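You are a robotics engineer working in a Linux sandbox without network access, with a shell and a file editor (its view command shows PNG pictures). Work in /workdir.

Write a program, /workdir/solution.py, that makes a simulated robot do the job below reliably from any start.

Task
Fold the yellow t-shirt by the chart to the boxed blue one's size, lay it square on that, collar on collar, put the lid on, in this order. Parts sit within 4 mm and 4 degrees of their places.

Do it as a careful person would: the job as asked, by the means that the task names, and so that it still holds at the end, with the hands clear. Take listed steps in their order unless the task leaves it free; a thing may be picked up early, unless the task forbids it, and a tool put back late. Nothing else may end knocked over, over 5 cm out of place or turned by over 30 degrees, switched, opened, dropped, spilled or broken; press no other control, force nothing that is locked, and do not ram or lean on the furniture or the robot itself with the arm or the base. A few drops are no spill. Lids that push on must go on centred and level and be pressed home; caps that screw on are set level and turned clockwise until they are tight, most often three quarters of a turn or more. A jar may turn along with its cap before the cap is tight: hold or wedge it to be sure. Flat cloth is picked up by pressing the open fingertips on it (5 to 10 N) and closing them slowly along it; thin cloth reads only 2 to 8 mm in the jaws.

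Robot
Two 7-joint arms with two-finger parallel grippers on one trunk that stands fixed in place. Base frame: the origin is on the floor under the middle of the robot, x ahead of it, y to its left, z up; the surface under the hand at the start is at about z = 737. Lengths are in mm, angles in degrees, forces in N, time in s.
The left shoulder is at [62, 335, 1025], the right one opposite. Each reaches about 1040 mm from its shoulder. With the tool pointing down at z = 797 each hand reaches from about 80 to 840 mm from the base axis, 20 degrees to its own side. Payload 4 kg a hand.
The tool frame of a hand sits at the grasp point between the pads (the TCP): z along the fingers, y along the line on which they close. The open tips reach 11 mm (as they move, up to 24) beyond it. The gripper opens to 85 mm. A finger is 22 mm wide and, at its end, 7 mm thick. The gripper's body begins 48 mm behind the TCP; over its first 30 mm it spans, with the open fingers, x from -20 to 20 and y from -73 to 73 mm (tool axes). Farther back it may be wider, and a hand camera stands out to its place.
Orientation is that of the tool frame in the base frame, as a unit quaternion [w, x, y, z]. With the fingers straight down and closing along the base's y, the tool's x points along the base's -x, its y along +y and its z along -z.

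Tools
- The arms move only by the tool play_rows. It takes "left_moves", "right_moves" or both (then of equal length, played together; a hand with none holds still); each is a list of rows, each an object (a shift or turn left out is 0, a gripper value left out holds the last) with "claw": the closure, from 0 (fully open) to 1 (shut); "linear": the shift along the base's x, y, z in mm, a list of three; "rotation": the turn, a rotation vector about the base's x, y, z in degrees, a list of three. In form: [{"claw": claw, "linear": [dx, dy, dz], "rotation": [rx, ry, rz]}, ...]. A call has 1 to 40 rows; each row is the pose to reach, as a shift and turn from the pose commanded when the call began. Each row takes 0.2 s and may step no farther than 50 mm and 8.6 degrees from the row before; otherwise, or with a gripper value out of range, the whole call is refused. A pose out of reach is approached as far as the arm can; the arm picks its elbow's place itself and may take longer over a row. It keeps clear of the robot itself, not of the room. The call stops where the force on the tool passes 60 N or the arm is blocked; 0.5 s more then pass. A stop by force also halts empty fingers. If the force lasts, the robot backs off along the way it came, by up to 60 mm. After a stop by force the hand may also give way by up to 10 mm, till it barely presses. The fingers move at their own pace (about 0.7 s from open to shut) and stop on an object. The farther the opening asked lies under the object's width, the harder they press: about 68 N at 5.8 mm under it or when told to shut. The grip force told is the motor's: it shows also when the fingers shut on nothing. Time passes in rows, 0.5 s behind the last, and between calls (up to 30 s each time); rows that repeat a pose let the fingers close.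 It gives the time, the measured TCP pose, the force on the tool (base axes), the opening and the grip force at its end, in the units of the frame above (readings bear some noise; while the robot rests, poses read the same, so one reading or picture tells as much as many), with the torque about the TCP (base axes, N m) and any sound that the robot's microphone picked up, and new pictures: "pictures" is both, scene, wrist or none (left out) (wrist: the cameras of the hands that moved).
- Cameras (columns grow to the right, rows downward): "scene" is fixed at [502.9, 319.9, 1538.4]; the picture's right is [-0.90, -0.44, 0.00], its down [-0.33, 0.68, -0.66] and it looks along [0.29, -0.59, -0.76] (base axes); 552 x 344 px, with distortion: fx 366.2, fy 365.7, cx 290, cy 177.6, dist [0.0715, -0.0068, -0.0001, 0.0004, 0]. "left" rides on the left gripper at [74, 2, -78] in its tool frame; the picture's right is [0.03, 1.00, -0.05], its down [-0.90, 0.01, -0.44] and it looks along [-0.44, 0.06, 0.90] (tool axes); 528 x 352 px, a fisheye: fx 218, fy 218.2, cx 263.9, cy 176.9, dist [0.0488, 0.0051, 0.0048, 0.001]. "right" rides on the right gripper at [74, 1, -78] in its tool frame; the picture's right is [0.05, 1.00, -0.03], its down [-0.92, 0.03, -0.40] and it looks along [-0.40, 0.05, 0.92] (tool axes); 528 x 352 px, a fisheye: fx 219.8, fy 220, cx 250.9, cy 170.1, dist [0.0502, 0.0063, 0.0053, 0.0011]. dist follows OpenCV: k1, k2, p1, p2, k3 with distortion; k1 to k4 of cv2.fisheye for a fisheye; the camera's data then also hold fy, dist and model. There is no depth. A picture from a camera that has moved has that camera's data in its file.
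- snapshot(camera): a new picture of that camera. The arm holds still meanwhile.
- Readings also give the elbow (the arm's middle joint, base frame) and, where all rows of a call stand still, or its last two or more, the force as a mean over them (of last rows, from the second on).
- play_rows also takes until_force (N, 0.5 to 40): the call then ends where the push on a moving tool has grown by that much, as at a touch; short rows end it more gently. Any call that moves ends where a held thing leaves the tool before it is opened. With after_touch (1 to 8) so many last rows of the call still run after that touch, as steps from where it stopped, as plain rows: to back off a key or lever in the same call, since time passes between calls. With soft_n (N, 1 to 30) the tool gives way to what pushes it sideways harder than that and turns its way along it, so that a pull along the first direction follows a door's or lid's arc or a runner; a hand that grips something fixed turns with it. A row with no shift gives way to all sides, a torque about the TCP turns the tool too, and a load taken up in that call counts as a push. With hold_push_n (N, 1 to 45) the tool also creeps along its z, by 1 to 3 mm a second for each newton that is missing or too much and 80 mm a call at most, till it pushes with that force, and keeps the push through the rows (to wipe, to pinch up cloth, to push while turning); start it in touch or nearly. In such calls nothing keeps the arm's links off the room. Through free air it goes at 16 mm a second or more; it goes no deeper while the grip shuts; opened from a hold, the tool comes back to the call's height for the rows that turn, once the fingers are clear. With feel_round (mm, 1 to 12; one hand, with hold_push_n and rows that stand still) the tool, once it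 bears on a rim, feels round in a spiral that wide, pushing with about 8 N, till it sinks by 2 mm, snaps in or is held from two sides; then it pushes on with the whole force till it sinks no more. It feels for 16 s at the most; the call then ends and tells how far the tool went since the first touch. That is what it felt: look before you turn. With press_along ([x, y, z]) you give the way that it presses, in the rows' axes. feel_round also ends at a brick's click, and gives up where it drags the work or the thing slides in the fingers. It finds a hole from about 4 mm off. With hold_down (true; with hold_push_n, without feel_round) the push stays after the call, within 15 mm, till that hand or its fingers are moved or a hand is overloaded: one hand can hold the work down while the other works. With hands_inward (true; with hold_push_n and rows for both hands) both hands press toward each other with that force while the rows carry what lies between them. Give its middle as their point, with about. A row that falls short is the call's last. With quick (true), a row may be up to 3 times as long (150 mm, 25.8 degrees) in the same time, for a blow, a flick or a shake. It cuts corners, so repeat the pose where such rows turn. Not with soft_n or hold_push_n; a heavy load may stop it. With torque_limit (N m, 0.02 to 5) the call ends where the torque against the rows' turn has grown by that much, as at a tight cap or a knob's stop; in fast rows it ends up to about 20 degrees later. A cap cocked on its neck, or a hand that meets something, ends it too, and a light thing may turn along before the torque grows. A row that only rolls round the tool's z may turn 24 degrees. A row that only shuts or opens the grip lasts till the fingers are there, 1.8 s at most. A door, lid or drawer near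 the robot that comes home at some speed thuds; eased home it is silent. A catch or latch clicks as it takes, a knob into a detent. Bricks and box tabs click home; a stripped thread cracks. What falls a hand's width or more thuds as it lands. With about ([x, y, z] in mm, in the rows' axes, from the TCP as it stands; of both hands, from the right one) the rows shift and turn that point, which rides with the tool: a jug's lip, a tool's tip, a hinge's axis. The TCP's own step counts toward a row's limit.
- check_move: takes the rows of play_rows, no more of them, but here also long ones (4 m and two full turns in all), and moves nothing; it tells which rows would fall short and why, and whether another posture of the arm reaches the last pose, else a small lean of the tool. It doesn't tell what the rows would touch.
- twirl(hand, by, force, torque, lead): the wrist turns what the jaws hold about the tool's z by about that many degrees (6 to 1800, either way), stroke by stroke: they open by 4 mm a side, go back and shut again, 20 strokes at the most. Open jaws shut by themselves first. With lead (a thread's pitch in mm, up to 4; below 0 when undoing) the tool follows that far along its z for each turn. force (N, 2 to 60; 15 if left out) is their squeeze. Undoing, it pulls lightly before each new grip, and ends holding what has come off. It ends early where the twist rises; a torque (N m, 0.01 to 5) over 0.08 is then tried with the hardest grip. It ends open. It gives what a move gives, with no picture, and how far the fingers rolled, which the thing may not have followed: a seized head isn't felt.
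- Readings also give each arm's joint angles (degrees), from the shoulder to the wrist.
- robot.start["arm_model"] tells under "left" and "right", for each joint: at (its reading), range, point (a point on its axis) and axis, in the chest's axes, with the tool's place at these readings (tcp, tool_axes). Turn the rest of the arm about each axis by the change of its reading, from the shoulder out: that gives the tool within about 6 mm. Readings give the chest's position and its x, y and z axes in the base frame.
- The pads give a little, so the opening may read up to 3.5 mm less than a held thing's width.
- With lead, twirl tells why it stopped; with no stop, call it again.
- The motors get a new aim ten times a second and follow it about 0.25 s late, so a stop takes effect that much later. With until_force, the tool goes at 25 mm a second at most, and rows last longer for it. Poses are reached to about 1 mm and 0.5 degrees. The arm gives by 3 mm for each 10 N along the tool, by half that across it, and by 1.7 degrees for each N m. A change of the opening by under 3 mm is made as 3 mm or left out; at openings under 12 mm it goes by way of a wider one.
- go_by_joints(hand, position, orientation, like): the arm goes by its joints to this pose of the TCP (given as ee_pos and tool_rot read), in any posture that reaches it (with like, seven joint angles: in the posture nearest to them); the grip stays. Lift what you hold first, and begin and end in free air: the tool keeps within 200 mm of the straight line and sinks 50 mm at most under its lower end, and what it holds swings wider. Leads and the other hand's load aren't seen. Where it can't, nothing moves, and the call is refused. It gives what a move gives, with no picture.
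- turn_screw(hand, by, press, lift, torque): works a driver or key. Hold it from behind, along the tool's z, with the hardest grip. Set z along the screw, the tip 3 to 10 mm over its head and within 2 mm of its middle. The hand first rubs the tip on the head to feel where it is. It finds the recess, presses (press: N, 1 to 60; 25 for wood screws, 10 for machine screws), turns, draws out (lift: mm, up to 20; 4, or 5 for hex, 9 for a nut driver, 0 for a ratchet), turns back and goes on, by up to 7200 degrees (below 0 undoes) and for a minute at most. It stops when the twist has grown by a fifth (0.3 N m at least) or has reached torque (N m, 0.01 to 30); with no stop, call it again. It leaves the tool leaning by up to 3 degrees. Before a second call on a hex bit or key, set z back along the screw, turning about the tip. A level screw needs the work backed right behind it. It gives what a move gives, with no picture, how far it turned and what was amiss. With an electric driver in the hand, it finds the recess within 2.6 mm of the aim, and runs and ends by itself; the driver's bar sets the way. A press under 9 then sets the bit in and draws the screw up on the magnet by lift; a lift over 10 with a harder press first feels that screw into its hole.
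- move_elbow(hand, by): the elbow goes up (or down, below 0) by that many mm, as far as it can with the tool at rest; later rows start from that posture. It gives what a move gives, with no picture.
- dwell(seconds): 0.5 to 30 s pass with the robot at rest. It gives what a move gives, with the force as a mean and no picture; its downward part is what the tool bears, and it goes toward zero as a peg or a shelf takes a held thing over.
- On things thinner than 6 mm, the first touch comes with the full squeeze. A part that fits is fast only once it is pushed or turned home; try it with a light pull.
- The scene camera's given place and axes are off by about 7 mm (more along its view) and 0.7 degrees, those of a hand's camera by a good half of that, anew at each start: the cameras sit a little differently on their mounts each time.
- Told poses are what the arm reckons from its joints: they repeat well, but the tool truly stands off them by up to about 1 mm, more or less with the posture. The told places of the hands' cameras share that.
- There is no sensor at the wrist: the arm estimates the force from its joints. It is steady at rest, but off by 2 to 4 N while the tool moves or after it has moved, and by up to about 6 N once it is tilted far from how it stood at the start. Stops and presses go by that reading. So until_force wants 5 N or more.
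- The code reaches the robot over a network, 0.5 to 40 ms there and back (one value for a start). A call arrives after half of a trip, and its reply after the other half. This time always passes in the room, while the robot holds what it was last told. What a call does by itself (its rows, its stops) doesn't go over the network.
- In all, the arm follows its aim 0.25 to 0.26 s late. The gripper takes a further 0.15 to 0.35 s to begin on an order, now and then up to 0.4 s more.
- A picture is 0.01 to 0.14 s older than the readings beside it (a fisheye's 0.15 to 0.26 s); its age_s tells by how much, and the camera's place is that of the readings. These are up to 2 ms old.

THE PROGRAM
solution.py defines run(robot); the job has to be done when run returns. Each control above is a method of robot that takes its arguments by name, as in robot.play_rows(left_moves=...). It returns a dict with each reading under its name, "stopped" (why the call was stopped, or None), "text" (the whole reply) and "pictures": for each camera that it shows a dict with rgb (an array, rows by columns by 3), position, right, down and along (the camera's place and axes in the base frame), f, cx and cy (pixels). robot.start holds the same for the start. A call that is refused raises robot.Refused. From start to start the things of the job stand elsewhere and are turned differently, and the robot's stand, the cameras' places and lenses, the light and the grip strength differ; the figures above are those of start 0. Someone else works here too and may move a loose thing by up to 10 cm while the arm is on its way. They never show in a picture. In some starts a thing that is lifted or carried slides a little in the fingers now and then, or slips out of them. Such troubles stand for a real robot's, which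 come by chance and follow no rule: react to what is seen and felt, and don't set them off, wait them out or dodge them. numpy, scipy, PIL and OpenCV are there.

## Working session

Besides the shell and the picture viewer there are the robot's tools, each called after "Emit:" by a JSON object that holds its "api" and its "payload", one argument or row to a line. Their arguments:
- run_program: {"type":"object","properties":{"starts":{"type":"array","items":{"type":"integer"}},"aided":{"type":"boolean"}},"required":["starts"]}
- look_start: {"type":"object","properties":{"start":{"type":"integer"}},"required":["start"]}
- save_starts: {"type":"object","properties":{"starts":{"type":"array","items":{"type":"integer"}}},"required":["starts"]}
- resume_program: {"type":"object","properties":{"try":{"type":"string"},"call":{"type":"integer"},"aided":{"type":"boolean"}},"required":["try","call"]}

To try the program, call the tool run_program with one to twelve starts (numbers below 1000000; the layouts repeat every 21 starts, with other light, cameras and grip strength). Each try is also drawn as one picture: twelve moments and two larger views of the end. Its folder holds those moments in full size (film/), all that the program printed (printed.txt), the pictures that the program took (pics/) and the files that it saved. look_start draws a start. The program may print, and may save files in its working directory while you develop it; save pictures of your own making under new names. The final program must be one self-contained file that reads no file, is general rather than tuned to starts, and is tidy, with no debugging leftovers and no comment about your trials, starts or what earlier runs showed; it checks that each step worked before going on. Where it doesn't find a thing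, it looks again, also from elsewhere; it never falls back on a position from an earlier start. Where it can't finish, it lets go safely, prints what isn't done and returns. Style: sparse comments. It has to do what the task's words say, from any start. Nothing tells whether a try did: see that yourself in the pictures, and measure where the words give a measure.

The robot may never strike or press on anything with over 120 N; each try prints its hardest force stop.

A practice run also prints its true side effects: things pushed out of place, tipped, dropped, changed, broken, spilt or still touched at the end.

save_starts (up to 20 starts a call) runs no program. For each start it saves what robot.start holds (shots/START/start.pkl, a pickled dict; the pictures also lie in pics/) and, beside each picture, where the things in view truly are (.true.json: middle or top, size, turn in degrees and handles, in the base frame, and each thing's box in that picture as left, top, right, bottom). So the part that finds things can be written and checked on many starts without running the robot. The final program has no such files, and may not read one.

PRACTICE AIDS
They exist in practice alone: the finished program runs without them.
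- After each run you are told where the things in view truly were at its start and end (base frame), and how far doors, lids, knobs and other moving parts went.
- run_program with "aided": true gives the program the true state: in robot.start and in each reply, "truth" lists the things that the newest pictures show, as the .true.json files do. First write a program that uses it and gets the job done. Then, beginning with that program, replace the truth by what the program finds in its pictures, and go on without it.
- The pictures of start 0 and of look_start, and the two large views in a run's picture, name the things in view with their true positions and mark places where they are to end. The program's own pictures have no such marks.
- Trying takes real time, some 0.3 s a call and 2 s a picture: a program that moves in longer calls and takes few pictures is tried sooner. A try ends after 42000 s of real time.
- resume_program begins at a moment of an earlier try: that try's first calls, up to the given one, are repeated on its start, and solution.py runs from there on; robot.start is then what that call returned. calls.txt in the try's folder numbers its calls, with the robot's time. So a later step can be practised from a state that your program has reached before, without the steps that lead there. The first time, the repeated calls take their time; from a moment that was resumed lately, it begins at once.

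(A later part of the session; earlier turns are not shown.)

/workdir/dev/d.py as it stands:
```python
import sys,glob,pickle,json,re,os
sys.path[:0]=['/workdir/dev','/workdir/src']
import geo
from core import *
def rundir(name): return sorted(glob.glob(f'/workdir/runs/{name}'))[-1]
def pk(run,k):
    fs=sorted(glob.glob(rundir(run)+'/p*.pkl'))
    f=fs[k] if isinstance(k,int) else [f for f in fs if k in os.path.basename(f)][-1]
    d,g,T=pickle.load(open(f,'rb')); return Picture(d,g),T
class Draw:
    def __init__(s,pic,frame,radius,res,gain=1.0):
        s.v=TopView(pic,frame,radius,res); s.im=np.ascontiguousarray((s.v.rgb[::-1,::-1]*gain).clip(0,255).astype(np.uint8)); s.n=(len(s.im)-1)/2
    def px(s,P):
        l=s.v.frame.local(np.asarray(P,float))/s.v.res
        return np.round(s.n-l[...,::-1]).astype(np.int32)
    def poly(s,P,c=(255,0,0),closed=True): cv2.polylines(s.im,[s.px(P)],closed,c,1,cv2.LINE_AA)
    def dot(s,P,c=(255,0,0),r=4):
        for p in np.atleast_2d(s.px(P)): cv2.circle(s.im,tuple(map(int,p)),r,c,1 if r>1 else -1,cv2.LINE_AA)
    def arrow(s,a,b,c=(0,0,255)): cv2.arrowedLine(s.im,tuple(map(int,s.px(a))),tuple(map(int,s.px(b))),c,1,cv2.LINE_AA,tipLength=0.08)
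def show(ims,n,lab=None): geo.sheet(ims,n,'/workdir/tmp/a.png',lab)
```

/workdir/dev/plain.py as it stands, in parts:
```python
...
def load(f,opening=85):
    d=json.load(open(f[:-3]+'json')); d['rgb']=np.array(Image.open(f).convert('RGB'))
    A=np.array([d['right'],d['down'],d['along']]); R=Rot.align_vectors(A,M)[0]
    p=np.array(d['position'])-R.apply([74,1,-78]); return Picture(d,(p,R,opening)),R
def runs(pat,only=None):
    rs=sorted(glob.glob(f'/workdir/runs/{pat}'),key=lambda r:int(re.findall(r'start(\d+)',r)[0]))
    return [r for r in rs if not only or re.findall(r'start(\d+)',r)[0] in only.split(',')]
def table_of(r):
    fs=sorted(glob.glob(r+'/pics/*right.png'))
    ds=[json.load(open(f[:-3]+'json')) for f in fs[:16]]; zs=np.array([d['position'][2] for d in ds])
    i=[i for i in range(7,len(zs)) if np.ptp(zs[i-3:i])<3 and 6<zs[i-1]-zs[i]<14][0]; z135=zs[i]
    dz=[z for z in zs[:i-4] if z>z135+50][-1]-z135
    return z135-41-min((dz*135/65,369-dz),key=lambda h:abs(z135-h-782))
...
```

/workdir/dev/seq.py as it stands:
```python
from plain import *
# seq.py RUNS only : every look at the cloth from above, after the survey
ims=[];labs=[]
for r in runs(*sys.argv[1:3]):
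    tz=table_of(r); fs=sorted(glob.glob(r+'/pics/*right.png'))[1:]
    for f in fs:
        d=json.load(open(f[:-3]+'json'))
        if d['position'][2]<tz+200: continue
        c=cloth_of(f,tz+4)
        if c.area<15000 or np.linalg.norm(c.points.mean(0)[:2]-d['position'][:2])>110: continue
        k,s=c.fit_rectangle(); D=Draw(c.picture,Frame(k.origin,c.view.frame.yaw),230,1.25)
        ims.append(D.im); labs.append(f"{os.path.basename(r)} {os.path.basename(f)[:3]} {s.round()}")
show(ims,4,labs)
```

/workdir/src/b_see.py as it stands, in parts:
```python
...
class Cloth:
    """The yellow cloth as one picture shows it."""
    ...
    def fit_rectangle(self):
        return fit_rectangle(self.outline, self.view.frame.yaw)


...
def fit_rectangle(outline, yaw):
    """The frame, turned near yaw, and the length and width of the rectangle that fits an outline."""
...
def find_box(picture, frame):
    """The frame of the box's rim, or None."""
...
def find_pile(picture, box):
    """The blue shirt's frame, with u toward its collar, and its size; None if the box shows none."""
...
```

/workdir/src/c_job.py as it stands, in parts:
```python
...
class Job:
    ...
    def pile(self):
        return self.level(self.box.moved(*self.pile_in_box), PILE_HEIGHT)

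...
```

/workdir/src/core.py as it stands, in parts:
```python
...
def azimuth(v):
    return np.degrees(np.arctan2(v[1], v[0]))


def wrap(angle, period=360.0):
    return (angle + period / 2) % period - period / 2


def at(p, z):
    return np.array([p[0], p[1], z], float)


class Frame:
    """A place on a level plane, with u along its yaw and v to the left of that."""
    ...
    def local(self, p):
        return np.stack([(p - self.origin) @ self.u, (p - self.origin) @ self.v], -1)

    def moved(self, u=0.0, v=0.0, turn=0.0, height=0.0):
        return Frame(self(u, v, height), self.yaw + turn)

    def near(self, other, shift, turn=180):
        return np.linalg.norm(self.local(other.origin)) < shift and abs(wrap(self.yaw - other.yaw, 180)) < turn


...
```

View /workdir/tmp/a.png

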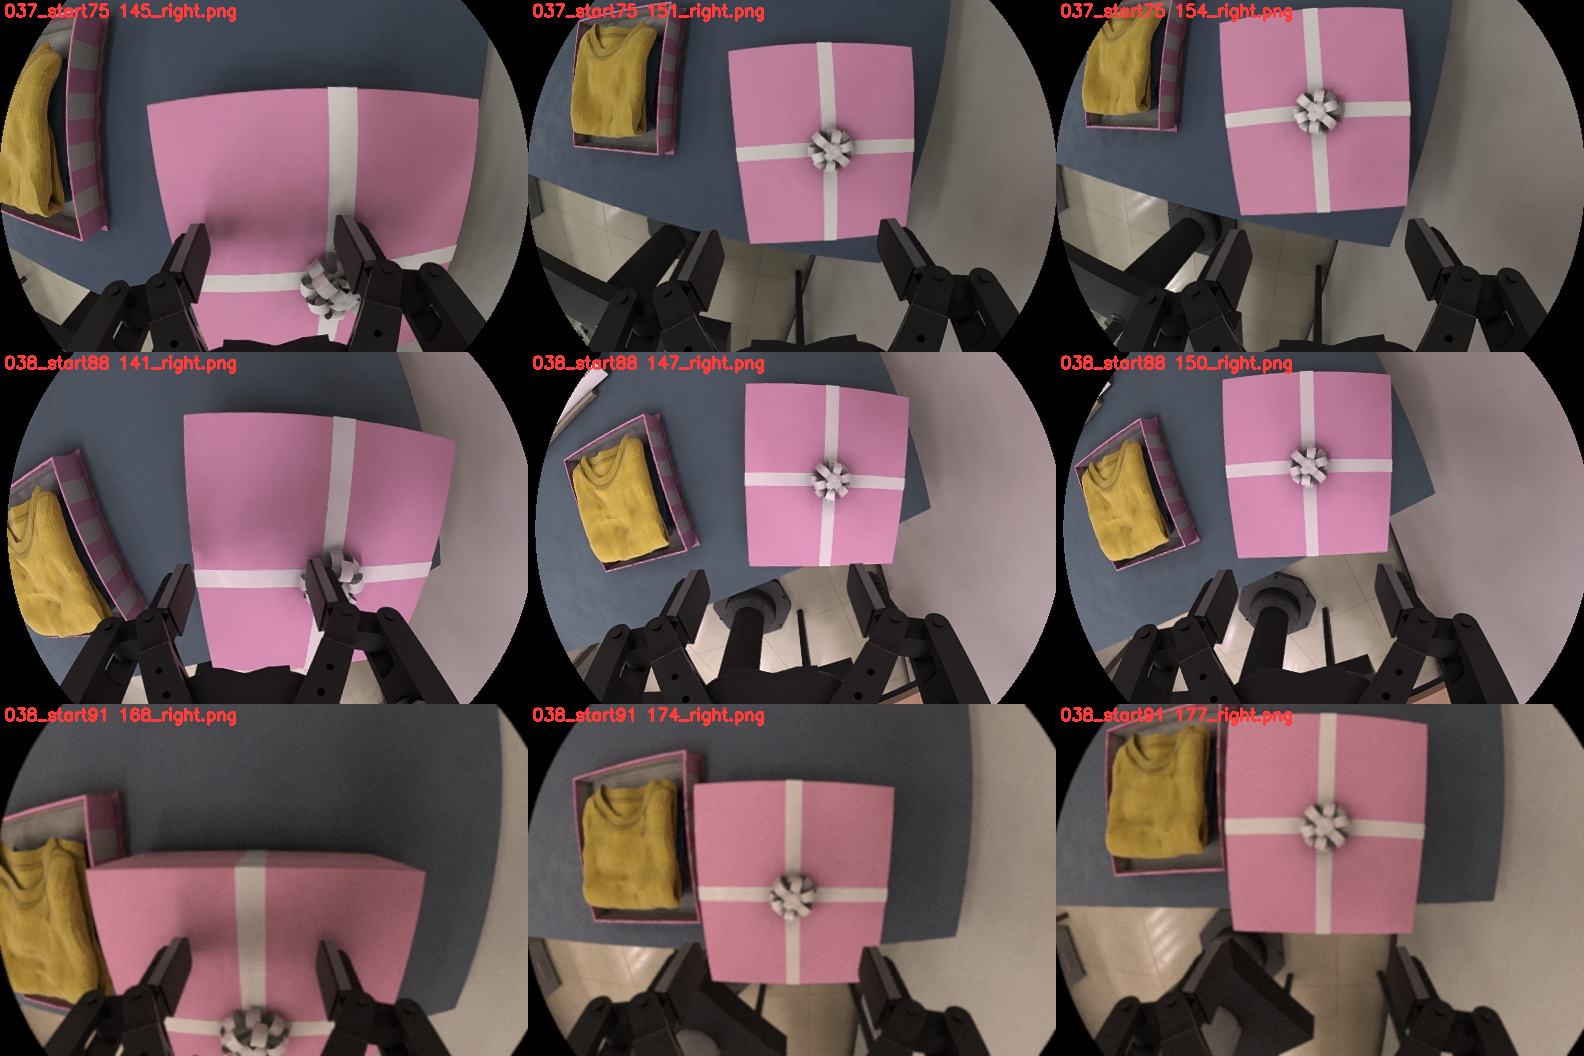

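Emit:
{"api": "run_program", "payload": {
  "starts": [210000,210001,210003,210004,210005,210006,210007,210008,210009,210010,210011,210012]
}}

```text
start 210000: the program ran to its end; ended at 211 s after 129 calls; force stops 0; side effects: none; picture: runs/039_start210000/film.png
truly, at the start (base frame, mm): yellow baby t-shirt middle [732.0, 55.0, 740.0], its own corners (two of the hem, then the upper outer ends) [[552.0, -65.0, 748.0], [552.0, 187.0, 741.0], [824.0, 262.0, 740.0], [809.0, -155.0, 738.0]], the middle of its top edge [891.0, 51.0, 739.0], 100% lying open; white bow lid middle [622.0, -568.0, 789.0], turned -85.0 degrees; folded blue baby t-shirt middle [659.0, -270.0, 754.0]; baby gift box middle [661.0, -269.0, 757.0], turned -94.0 degrees
truly, at the end (base frame, mm): yellow baby t-shirt middle [653.0, -270.0, 778.0], its own corners (two of the hem, then the upper outer ends) [[740.0, -238.0, 772.0], [736.0, -330.0, 776.0], [679.0, -243.0, 788.0], [665.0, -310.0, 780.0]], the middle of its top edge [744.0, -281.0, 774.0], 29% lying open; white bow lid middle [663.0, -270.0, 793.0], turned -94.0 degrees; baby gift box middle [661.0, -269.0, 757.0], turned -94.0 degrees

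start 210001: the program ran to its end; ended at 263 s after 160 calls; force stops 0; side effects: none; picture: runs/039_start210001/film.png
truly, at the start (base frame, mm): yellow baby t-shirt middle [722.0, -58.0, 745.0], its own corners (two of the hem, then the upper outer ends) [[508.0, -138.0, 744.0], [691.0, -34.0, 767.0], [851.0, 131.0, 745.0], [752.0, -275.0, 744.0]], the middle of its top edge [873.0, -89.0, 743.0], 94% lying open; white bow lid middle [684.0, -649.0, 792.0], turned -117.0 degrees; folded blue baby t-shirt middle [593.0, -373.0, 758.0]; baby gift box middle [595.0, -372.0, 761.0], turned -101.0 degrees
truly, at the end (base frame, mm): yellow baby t-shirt middle [582.0, -369.0, 781.0], its own corners (two of the hem, then the upper outer ends) [[674.0, -341.0, 773.0], [640.0, -446.0, 783.0], [597.0, -337.0, 781.0], [587.0, -411.0, 775.0]], the middle of its top edge [673.0, -386.0, 770.0], 28% lying open; white bow lid middle [596.0, -372.0, 796.0], turned -101.0 degrees; folded blue baby t-shirt middle [594.0, -373.0, 758.0]; baby gift box middle [596.0, -372.0, 761.0], turned -101.0 degrees

start 210003: the program ran to its end; ended at 224 s after 129 calls; force stops 0; side effects: none; picture: runs/039_start210003/film.png
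truly, at the start (base frame, mm): yellow baby t-shirt middle [650.0, -269.0, 737.0], its own corners (two of the hem, then the upper outer ends) [[424.0, -288.0, 737.0], [566.0, -59.0, 740.0], [835.0, -138.0, 738.0], [614.0, -494.0, 738.0]], the middle of its top edge [786.0, -355.0, 737.0], 100% lying open; white bow lid middle [341.0, -791.0, 785.0], turned -108.0 degrees; folded blue baby t-shirt middle [415.0, -563.0, 751.0]; baby gift box middle [417.0, -563.0, 755.0], turned -113.0 degrees
truly, at the end (base frame, mm): yellow baby t-shirt middle [405.0, -558.0, 774.0], its own corners (two of the hem, then the upper outer ends) [[489.0, -561.0, 771.0], [469.0, -633.0, 768.0], [429.0, -512.0, 776.0], [400.0, -607.0, 772.0]], the middle of its top edge [486.0, -608.0, 764.0], 28% lying open; white bow lid middle [416.0, -563.0, 789.0], turned -114.0 degrees; folded blue baby t-shirt middle [415.0, -564.0, 751.0]; baby gift box middle [417.0, -563.0, 755.0], turned -113.0 degrees

start 210004: the program ran to its end; ended at 226 s after 136 calls; force stops 0; side effects: none; picture: runs/039_start210004/film.png
truly, at the start (base frame, mm): yellow baby t-shirt middle [687.0, 188.0, 749.0], its own corners (two of the hem, then the upper outer ends) [[554.0, 56.0, 748.0], [493.0, 303.0, 750.0], [754.0, 404.0, 749.0], [790.0, -12.0, 749.0]], the middle of its top edge [846.0, 202.0, 748.0], 100% lying open; white bow lid middle [708.0, -449.0, 798.0], turned -107.0 degrees; folded blue baby t-shirt middle [748.0, -183.0, 763.0]; baby gift box middle [750.0, -182.0, 767.0], turned -95.0 degrees
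truly, at the end (base frame, mm): yellow baby t-shirt middle [735.0, -184.0, 784.0], its own corners (two of the hem, then the upper outer ends) [[837.0, -150.0, 784.0], [820.0, -239.0, 783.0], [745.0, -144.0, 784.0], [743.0, -219.0, 775.0]], the middle of its top edge [822.0, -189.0, 786.0], 27% lying open; white bow lid middle [746.0, -184.0, 802.0], turned -94.0 degrees; baby gift box middle [746.0, -184.0, 767.0], turned -94.0 degrees

start 210005: the program ran to its end; ended at 263 s after 156 calls; force stops 0; side effects: none; picture: runs/039_start210005/film.png
truly, at the start (base frame, mm): yellow baby t-shirt middle [719.0, 60.0, 735.0], its own corners (two of the hem, then the upper outer ends) [[693.0, 41.0, 746.0], [541.0, 199.0, 739.0], [817.0, 256.0, 733.0], [781.0, -159.0, 733.0]], the middle of its top edge [871.0, 42.0, 733.0], 93% lying open; white bow lid middle [650.0, -556.0, 780.0], turned -108.0 degrees; folded blue baby t-shirt middle [677.0, -298.0, 747.0]; baby gift box middle [679.0, -297.0, 750.0], turned -106.0 degrees
truly, at the end (base frame, mm): yellow baby t-shirt middle [666.0, -294.0, 770.0], its own corners (two of the hem, then the upper outer ends) [[764.0, -294.0, 769.0], [744.0, -349.0, 763.0], [678.0, -266.0, 770.0], [667.0, -336.0, 772.0]], the middle of its top edge [748.0, -319.0, 769.0], 26% lying open; white bow lid middle [681.0, -298.0, 784.0], turned -106.0 degrees; folded blue baby t-shirt middle [678.0, -298.0, 747.0]; baby gift box middle [680.0, -297.0, 750.0], turned -106.0 degrees

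start 210006: the program ran to its end; ended at 260 s after 160 calls; force stops 0; side effects: none; picture: runs/039_start210006/film.png
truly, at the start (base frame, mm): yellow baby t-shirt middle [718.0, 85.0, 746.0], its own corners (two of the hem, then the upper outer ends) [[524.0, -30.0, 744.0], [618.0, 137.0, 765.0], [807.0, 291.0, 743.0], [790.0, -125.0, 745.0]], the middle of its top edge [872.0, 80.0, 744.0], 95% lying open; white bow lid middle [670.0, -517.0, 793.0], turned -76.0 degrees; folded blue baby t-shirt middle [681.0, -263.0, 759.0]; baby gift box middle [683.0, -262.0, 762.0], turned -93.0 degrees
truly, at the end (base frame, mm): yellow baby t-shirt middle [644.0, -272.0, 780.0], its own corners (two of the hem, then the upper outer ends) [[742.0, -235.0, 779.0], [724.0, -317.0, 772.0], [654.0, -240.0, 780.0], [645.0, -309.0, 771.0]], the middle of its top edge [730.0, -276.0, 781.0], 26% lying open; white bow lid middle [647.0, -275.0, 797.0], turned -93.0 degrees; folded blue baby t-shirt middle [645.0, -276.0, 758.0]; baby gift box middle [648.0, -275.0, 762.0], turned -93.0 degrees

start 210007: the program ran to its end; ended at 251 s after 149 calls; force stops 0; side effects: none; picture: runs/039_start210007/film.png
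truly, at the start (base frame, mm): yellow baby t-shirt middle [641.0, -327.0, 747.0], its own corners (two of the hem, then the upper outer ends) [[558.0, -255.0, 753.0], [571.0, -113.0, 748.0], [832.0, -215.0, 746.0], [577.0, -544.0, 746.0]], the middle of its top edge [765.0, -426.0, 745.0], 96% lying open; white bow lid middle [264.0, -776.0, 797.0], turned -130.0 degrees; folded blue baby t-shirt middle [395.0, -582.0, 760.0]; baby gift box middle [397.0, -583.0, 764.0], turned -127.0 degrees
truly, at the end (base frame, mm): yellow baby t-shirt middle [387.0, -574.0, 779.0], its own corners (two of the hem, then the upper outer ends) [[468.0, -610.0, 782.0], [424.0, -682.0, 779.0], [412.0, -557.0, 777.0], [372.0, -610.0, 770.0]], the middle of its top edge [447.0, -632.0, 783.0], 27% lying open; white bow lid middle [397.0, -583.0, 801.0], turned -127.0 degrees; folded blue baby t-shirt middle [395.0, -582.0, 759.0]; baby gift box middle [397.0, -583.0, 764.0], turned -127.0 degrees

start 210008: the program ran to its end; ended at 223 s after 129 calls; force stops 0; side effects: none; picture: runs/039_start210008/film.png
truly, at the start (base frame, mm): yellow baby t-shirt middle [706.0, 47.0, 733.0], its own corners (two of the hem, then the upper outer ends) [[510.0, -66.0, 733.0], [540.0, 201.0, 735.0], [817.0, 245.0, 734.0], [769.0, -171.0, 734.0]], the middle of its top edge [865.0, 29.0, 732.0], 100% lying open; white bow lid middle [624.0, -597.0, 783.0], turned -52.0 degrees; folded blue baby t-shirt middle [663.0, -306.0, 747.0]; baby gift box middle [665.0, -305.0, 751.0], turned -98.0 degrees
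truly, at the end (base frame, mm): yellow baby t-shirt middle [655.0, -306.0, 772.0], its own corners (two of the hem, then the upper outer ends) [[748.0, -281.0, 772.0], [730.0, -364.0, 771.0], [672.0, -274.0, 775.0], [657.0, -348.0, 769.0]], the middle of its top edge [746.0, -324.0, 766.0], 27% lying open; white bow lid middle [665.0, -306.0, 787.0], turned -98.0 degrees; folded blue baby t-shirt middle [664.0, -306.0, 747.0]; baby gift box middle [666.0, -306.0, 751.0], turned -98.0 degrees

start 210009: the program ran to its end; ended at 233 s after 142 calls; force stops 0; side effects: none; picture: runs/039_start210009/film.png
truly, at the start (base frame, mm): yellow baby t-shirt middle [713.0, -17.0, 751.0], its own corners (two of the hem, then the upper outer ends) [[506.0, -108.0, 750.0], [567.0, 125.0, 750.0], [842.0, 169.0, 751.0], [755.0, -240.0, 752.0]], the middle of its top edge [870.0, -51.0, 750.0], 100% lying open; white bow lid middle [586.0, -611.0, 800.0], turned -85.0 degrees; folded blue baby t-shirt middle [624.0, -375.0, 765.0]; baby gift box middle [626.0, -374.0, 769.0], turned -90.0 degrees
truly, at the end (base frame, mm): yellow baby t-shirt middle [602.0, -378.0, 785.0], its own corners (two of the hem, then the upper outer ends) [[686.0, -332.0, 784.0], [681.0, -447.0, 793.0], [603.0, -349.0, 783.0], [613.0, -434.0, 780.0]], the middle of its top edge [698.0, -379.0, 780.0], 29% lying open; white bow lid middle [613.0, -379.0, 804.0], turned -88.0 degrees; folded blue baby t-shirt middle [611.0, -380.0, 764.0]; baby gift box middle [614.0, -379.0, 769.0], turned -88.0 degrees

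start 210010: the program ran to its end; ended at 267 s after 159 calls; force stops 0; side effects: none; picture: runs/039_start210010/film.png
truly, at the start (base frame, mm): yellow baby t-shirt middle [702.0, 106.0, 737.0], its own corners (two of the hem, then the upper outer ends) [[520.0, -21.0, 735.0], [525.0, 248.0, 739.0], [760.0, 186.0, 766.0], [790.0, -96.0, 736.0]], the middle of its top edge [863.0, 110.0, 735.0], 97% lying open; white bow lid middle [758.0, -484.0, 786.0], turned -102.0 degrees
truly, at the end (base frame, mm): yellow baby t-shirt middle [639.0, -237.0, 779.0], its own corners (two of the hem, then the upper outer ends) [[738.0, -170.0, 765.0], [704.0, -303.0, 762.0], [656.0, -207.0, 782.0], [646.0, -272.0, 778.0]], the middle of its top edge [731.0, -230.0, 780.0], 29% lying open; white bow lid middle [647.0, -236.0, 790.0], turned -88.0 degrees; baby gift box middle [648.0, -236.0, 754.0], turned -89.0 degrees

start 210011: the program ran to its end; ended at 250 s after 143 calls; force stops 0; side effects: none; picture: runs/039_start210011/film.png
truly, at the start (base frame, mm): yellow baby t-shirt middle [671.0, -281.0, 743.0], its own corners (two of the hem, then the upper outer ends) [[604.0, -247.0, 749.0], [586.0, -71.0, 744.0], [853.0, -155.0, 740.0], [623.0, -503.0, 742.0]], the middle of its top edge [800.0, -370.0, 741.0], 97% lying open; white bow lid middle [310.0, -735.0, 788.0], turned -126.0 degrees; folded blue baby t-shirt middle [436.0, -544.0, 755.0]; baby gift box middle [438.0, -544.0, 758.0], turned -131.0 degrees
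truly, at the end (base frame, mm): yellow baby t-shirt middle [431.0, -540.0, 778.0], its own corners (two of the hem, then the upper outer ends) [[527.0, -570.0, 771.0], [459.0, -637.0, 771.0], [464.0, -516.0, 783.0], [415.0, -567.0, 772.0]], the middle of its top edge [491.0, -609.0, 770.0], 29% lying open; white bow lid middle [438.0, -545.0, 792.0], turned -131.0 degrees; folded blue baby t-shirt middle [436.0, -544.0, 755.0]; baby gift box middle [438.0, -544.0, 758.0], turned -131.0 degrees

start 210012: the program ran to its end; ended at 228 s after 138 calls; force stops 0; side effects: none; picture: runs/039_start210012/film.png
truly, at the start (base frame, mm): yellow baby t-shirt middle [737.0, 105.0, 752.0], its own corners (two of the hem, then the upper outer ends) [[552.0, -26.0, 752.0], [559.0, 243.0, 754.0], [830.0, 312.0, 753.0], [820.0, -107.0, 753.0]], the middle of its top edge [898.0, 101.0, 751.0], 100% lying open; white bow lid middle [736.0, -530.0, 803.0], turned -76.0 degrees
truly, at the end (base frame, mm): yellow baby t-shirt middle [743.0, -243.0, 788.0], its own corners (two of the hem, then the upper outer ends) [[836.0, -179.0, 792.0], [837.0, -309.0, 785.0], [753.0, -208.0, 786.0], [752.0, -278.0, 776.0]], the middle of its top edge [835.0, -242.0, 795.0], 28% lying open; white bow lid middle [754.0, -243.0, 807.0], turned -86.0 degrees; baby gift box middle [753.0, -243.0, 770.0], turned -86.0 degrees
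```

```bash
cd /workdir/dev && python3 judge.py '039_*' all every; cat ../runs/039_*/printed.txt
```

```text
039_start210000 off [ 1.4 -0.9] bb [5. 0.] -1.3 size [16.1  6.6] ext [27.3  9.2] past blue 18.6 own 10.3 [12  4  2  3] 
039_start210001 off [-1.1  0.9] bb [ 1. -1.] -0.1 size [10.3  3. ] ext [23.7  7.4] past blue 12.8 own 8.7 [10  6  2  6] 
039_start210001 off [-1.2  0.9] bb [ 1. -1.] 0.1 size [10.6  3.1] ext [23.7  7.4] past blue 12.8 own 8.8 [10  5  2  6] 
039_start210003 off [-0.5 -0.7] bb [ 4. -1.] 0.3 size [11.5 -4.5] ext [20.8  1.7] past blue 14.4 own 9.3 [11  1  5  4] 
039_start210004 off [5.5 3. ] bb [8. 3.] -0.4 size [8.8 2.6] ext [17.5  7.8] past blue 16.8 own 7.1 [9 5 4 5] 
039_start210004 off [1.6 0.8] bb [ 4. -1.] 0.3 size [6.  1.6] ext [17.5  7.8] past blue 12.8 own 7.9 [9 4 4 5] 
039_start210005 off [-3.2  1. ] bb [-1.  1.] 0.9 size [ 4.  -5.3] ext [11.6 -0.4] past blue 6.8 own 6.6 [9 2 3 3] 
039_start210005 off [-3.  1.] bb [-1.  2.] 0.8 size [ 4.  -5.2] ext [11.6 -2.4] past blue 6.8 own 6.4 [10  3  2  3] 
039_start210006 off [12.   5.5] bb [11.  4.] 0.6 size [ 5.1 -1.8] ext [21.4  3.1] past blue 21.7 own 9.4 [ 7 11  3  6] 
039_start210006 off [9.3 2.5] bb [9. 0.] 0.6 size [ 3.8 -2.9] ext [21.4  3.1] past blue 19.7 own 9.3 [ 8 11  3  6] 
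039_start210006 off [10.   2.9] bb [9. 2.] -0.2 size [ 3.4 -2.3] ext [17.4  3.1] past blue 17.7 own 7.9 [ 9 10  2  6] 
039_start210006 off [8.4 1.9] bb [8. 2.] -0.0 size [ 4.  -1.8] ext [19.4  3.1] past blue 17.7 own 8.1 [ 9 10  3  5] 
039_start210006 off [9. 2.] bb [9. 2.] -0.2 size [ 2.4 -1.4] ext [17.4  3.1] past blue 17.7 own 7.6 [ 8 10  3  4] 
039_start210007 off [-2.9 -4.4] bb [ 2. -2.] -5.0 size [1.1 6.4] ext [16.5 16.1] past blue 10.3 own 10.1 [11  3  3  1] 
039_start210007 off [-1.6  0.6] bb [2. 2.] -1.7 size [0.2 3.8] ext [12.5  8.1] past blue 8.3 own 8.6 [10  4  2  4] 
039_start210008 off [ 0.7 -1. ] bb [5. 0.] -2.2 size [16.4  9. ] ext [30.2 15.8] past blue 20.1 own 11.1 [12  4  4  3] 
039_start210009 off [4. 2.] bb [8. 1.] -1.4 size [15.4 -0.9] ext [27.4  4.7] past blue 21.7 own 11.2 [14  2  5  6] 
039_start210009 off [3.6 2. ] bb [8. 2.] -1.1 size [14.  -1.8] ext [27.4  6.7] past blue 21.7 own 12.0 [13  2  6  5] 
039_start210009 off [2.4 1.6] bb [7. 1.] -1.1 size [14.5 -2. ] ext [25.4  4.7] past blue 19.7 own 10.9 [14  2  6  6] 
039_start210010 off [1.9 2.2] bb [4. 2.] -2.3 size [14.2 11.9] ext [23.9 19.9] past blue 16.0 own 6.5 [8 6 2 6] 
039_start210010 off [2.  2.3] bb [4. 2.] -2.4 size [14.1 12.1] ext [23.9 19.9] past blue 16.0 own 6.5 [8 6 1 6] 
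039_start210011 off [ 3.3 -0.9] bb [ 7. -0.] -1.4 size [8.9 7.5] ext [18.9  9.3] past blue 16.4 own 10.2 [11  2  2  1] 
039_start210012 off [ 6.4 -2.1] bb [8. 1.] -2.5 size [13.1  9.9] ext [25.9 15.7] past blue 20.9 own 8.1 [10  7  5  2] 
039_start210012 off [ 1.3 -0.3] bb [2. 1.] -1.7 size [14.   7.8] ext [25.9 11.7] past blue 14.9 own 8.0 [10  6  5  5] 
```

View /workdir/tmp/a.png

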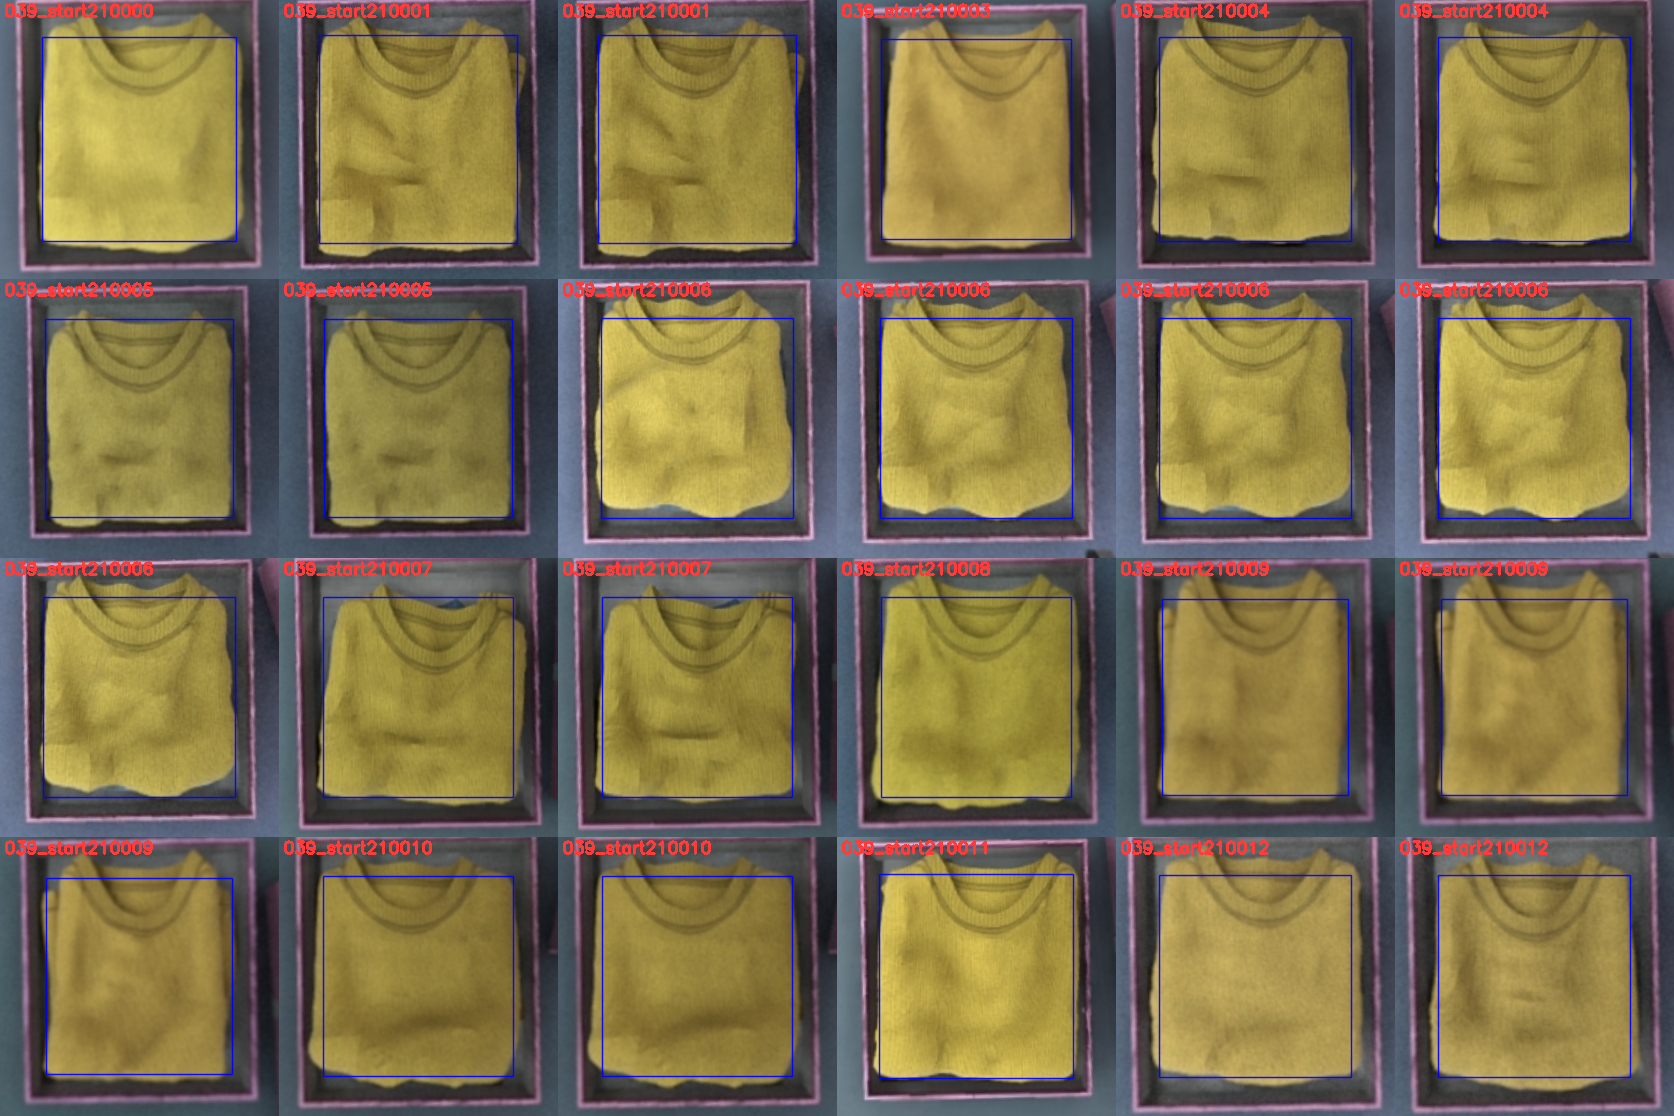

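```bash
cd /workdir/dev && python3 seq.py '03[79]_*' 90,210006
```

```text
(no output)
```

View /workdir/tmp/a.png

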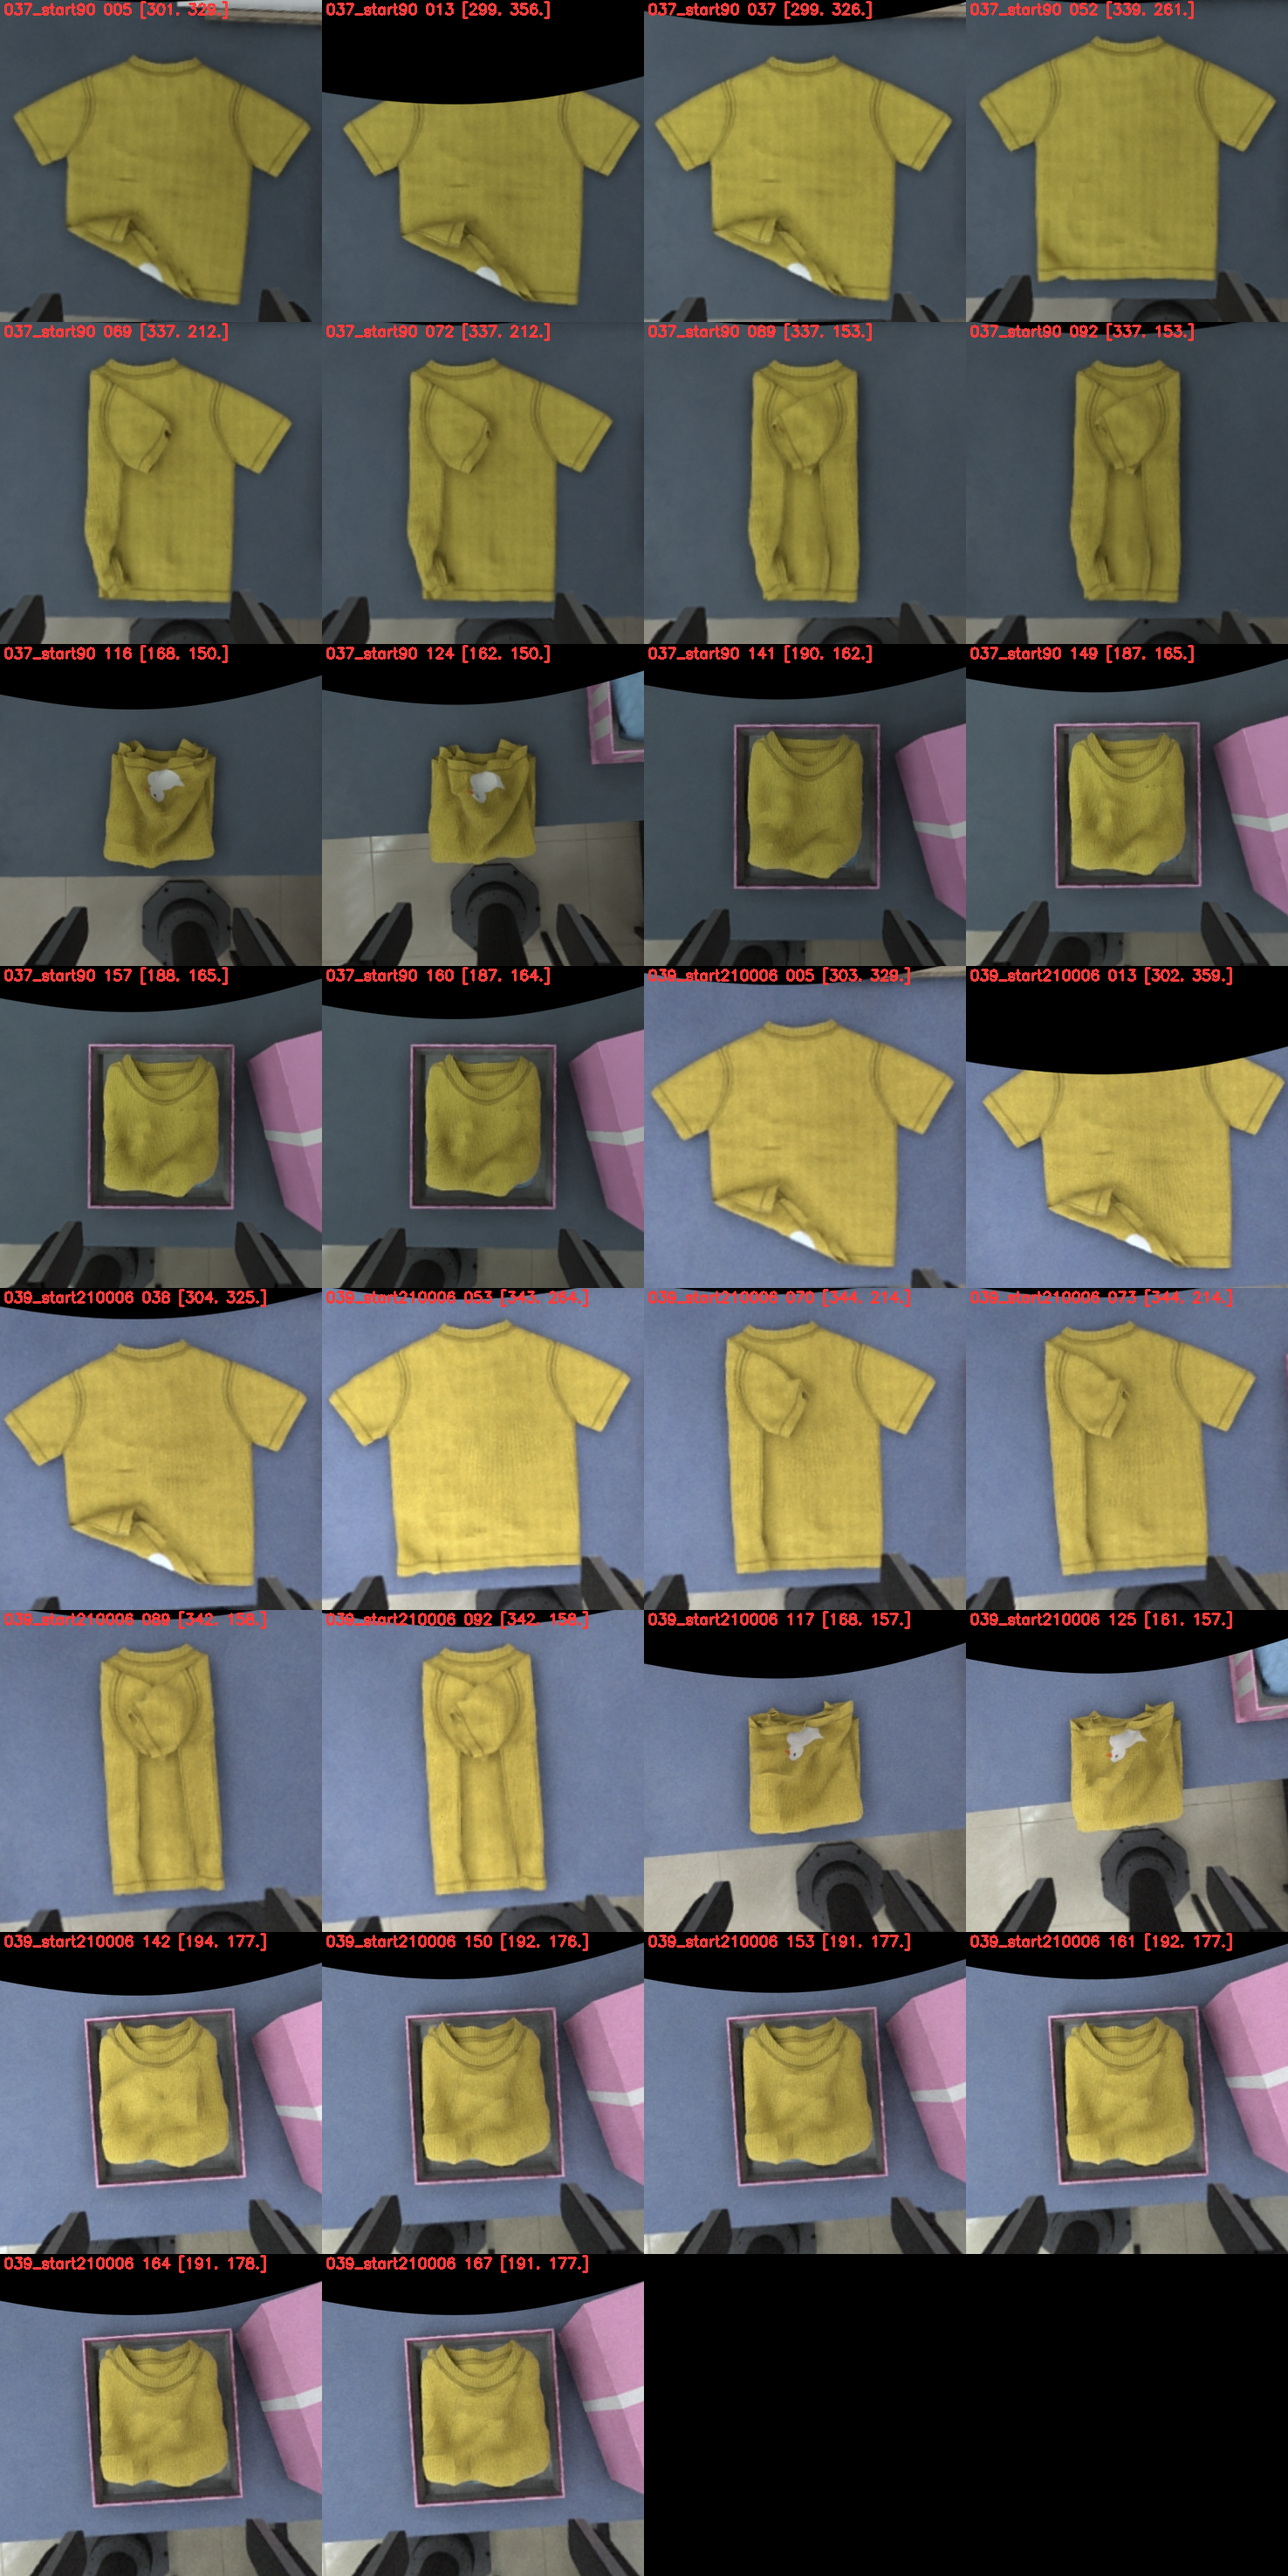

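```bash
cd /workdir/dev && cat > nud.py <<'E'
from plain import *
first=[]
for r in runs(sys.argv[1]):
    fs=sorted(glob.glob(r+'/pics/*right.png')); tz=table_of(r)
    def boxin(f):
        pic,R=load(f); return pic,find_box(pic,Frame(at(pic.position,tz+41),azimuth(R.apply([0,1,0]))+90))
    zs=np.array([json.load(open(f[:-3]+'json'))['position'][2] for f in fs])
    i=[i for i in range(7,len(zs)) if np.ptp(zs[i-3:i])<3 and 6<zs[i-1]-zs[i]<14][0]
    pic0,b0=boxin(fs[i]); pile,ps=find_pile(pic0,b0); out=[]
    for f,z in list(zip(fs,zs))[i+1:]:
        if abs(z-zs[i])>3: continue
        pic,b=boxin(f)
        if not b or not b.near(Frame(pic.position),60): continue
        b=Frame(b.origin,b0.yaw+wrap(b.yaw-b0.yaw,180)); P=b.moved(*b0.local(pile.origin),pile.yaw-b0.yaw,5); c=Cloth(pic,P,130)
        if c.area>10000:
            k,s=c.fit_rectangle(); out.append((np.r_[P.local(k.origin),k.yaw-P.yaw],np.linalg.norm(b0.local(b.origin))))
    first.append(out[0][0])
    print(os.path.basename(r).ljust(16),'first',out[0][0],'box %.0f'%out[0][1],' last',out[-1][0],'box %.0f'%out[-1][1])
print(np.mean(first,0),np.median(first,0),np.std(first,0))
E
python3 nud.py '03[789]_*'
```

```text
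037_start72      first [ 1.1  0.7 -0.1] box 1  last [1.1 0.7 0.2] box 1
037_start73      first [-1.4  3.7 -0.9] box 1  last [-0.5  0.5 -0.9] box 1
037_start74      first [ 1.2 -1.2 -0.7] box 0  last [ 1.  -1.  -0.8] box 0
037_start75      first [ 1.7 -1.8 -1.2] box 0  last [ 1.7 -1.8 -1. ] box 1
037_start76      first [ 1.1 -3.  -1.8] box 0  last [ 1.  -2.9 -1.9] box 0
037_start77      first [ 6.2  1.1 -2.4] box 0  last [0.1 2.  0.4] box 1
037_start78      first [8.9 2.7 0.6] box 0  last [ 1.1 -0.3 -0.7] box 1
037_start79      first [ 2.3  2.1 -0.2] box 0  last [ 2.3  2.1 -0.2] box 0
037_start80      first [ 4.3  2.3 -0. ] box 0  last [ 0.  -0.4 -0. ] box 1
038_start81      first [-3.  -3.3 -4.8] box 0  last [-1.1 -0.7 -1.9] box 0
038_start82      first [-2.9  0.1 -1.4] box 0  last [-2.9  0.3 -1.3] box 0
038_start83      first [ 0.7 -0.5  0.1] box 0  last [ 0.7 -0.4  0. ] box 0
038_start84      first [ 7.2  1.2 -2.6] box 0  last [ 3.8  0.2 -0.6] box 14
037_start85      first [-1.   0.9 -2. ] box 1  last [-1.1  1.  -1.9] box 1
037_start86      first [ 4.5 -0.9 -1.7] box 0  last [ 1.7  2.  -0.7] box 3
038_start87      first [ 1.3 -0.4 -1.4] box 0  last [ 1.3 -0.4 -1.4] box 0
038_start88      first [-0.8  0.3 -0.1] box 0  last [-0.7  0.4 -0.1] box 0
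038_start89      first [-0.2  3.   1.7] box 0  last [-0.2  3.   1.8] box 0
037_start90      first [ 7.1  2.5 -1.4] box 0  last [4.7 0.4 0.3] box 18
038_start91      first [ 0.1  1.2 -0.3] box 1  last [-0.   0.8 -0.3] box 1
038_start92      first [-0.7  0.9 -0.5] box 0  last [-0.8  0.7 -0.6] box 0
038_start1004    first [1.2 2.3 0.6] box 0  last [1.5 2.3 0.3] box 0
038_start2031    first [ 3.5 -2.3 -1.4] box 1  last [-0.4  2.3  1.5] box 0
038_start3005    first [ 0.9  5.9 -5.8] box 0  last [2.2 0.7 1.2] box 0
039_start210000  first [ 1.4 -0.9 -1.3] box 0  last [ 1.3 -1.  -1.3] box 0
039_start210001  first [-1.1  0.9 -0.1] box 0  last [-1.1  0.9 -0.1] box 0
039_start210003  first [-0.5 -0.7  0.3] box 0  last [-0.5 -0.7  0.3] box 0
039_start210004  first [ 5.5  3.  -0.4] box 0  last [1.7 1.1 0.3] box 5
039_start210005  first [-3.2  1.   0.9] box 0  last [-3.1  1.1  0.9] box 0
039_start210006  first [12.   5.5  0.6] box 0  last [ 9.   2.3 -0.5] box 38
039_start210007  first [-2.9 -4.4 -5. ] box 1  last [-1.5  0.8 -1.4] box 0
039_start210008  first [ 0.7 -1.  -2.2] box 0  last [ 0.8 -1.2 -2.2] box 0
039_start210009  first [ 4.   2.  -1.4] box 0  last [ 2.8  1.9 -1.1] box 15
039_start210010  first [ 1.9  2.2 -2.3] box 0  last [ 1.9  2.5 -2.1] box 0
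039_start210011  first [ 3.3 -0.9 -1.4] box 0  last [ 3.2 -0.8 -1.4] box 0
039_start210012  first [ 6.4 -2.1 -2.5] box 0  last [ 1.2 -0.2 -1.6] box 0
[ 2.   0.6 -1.2] [ 1.2  0.9 -1.2] [3.5 2.3 1.6]
```

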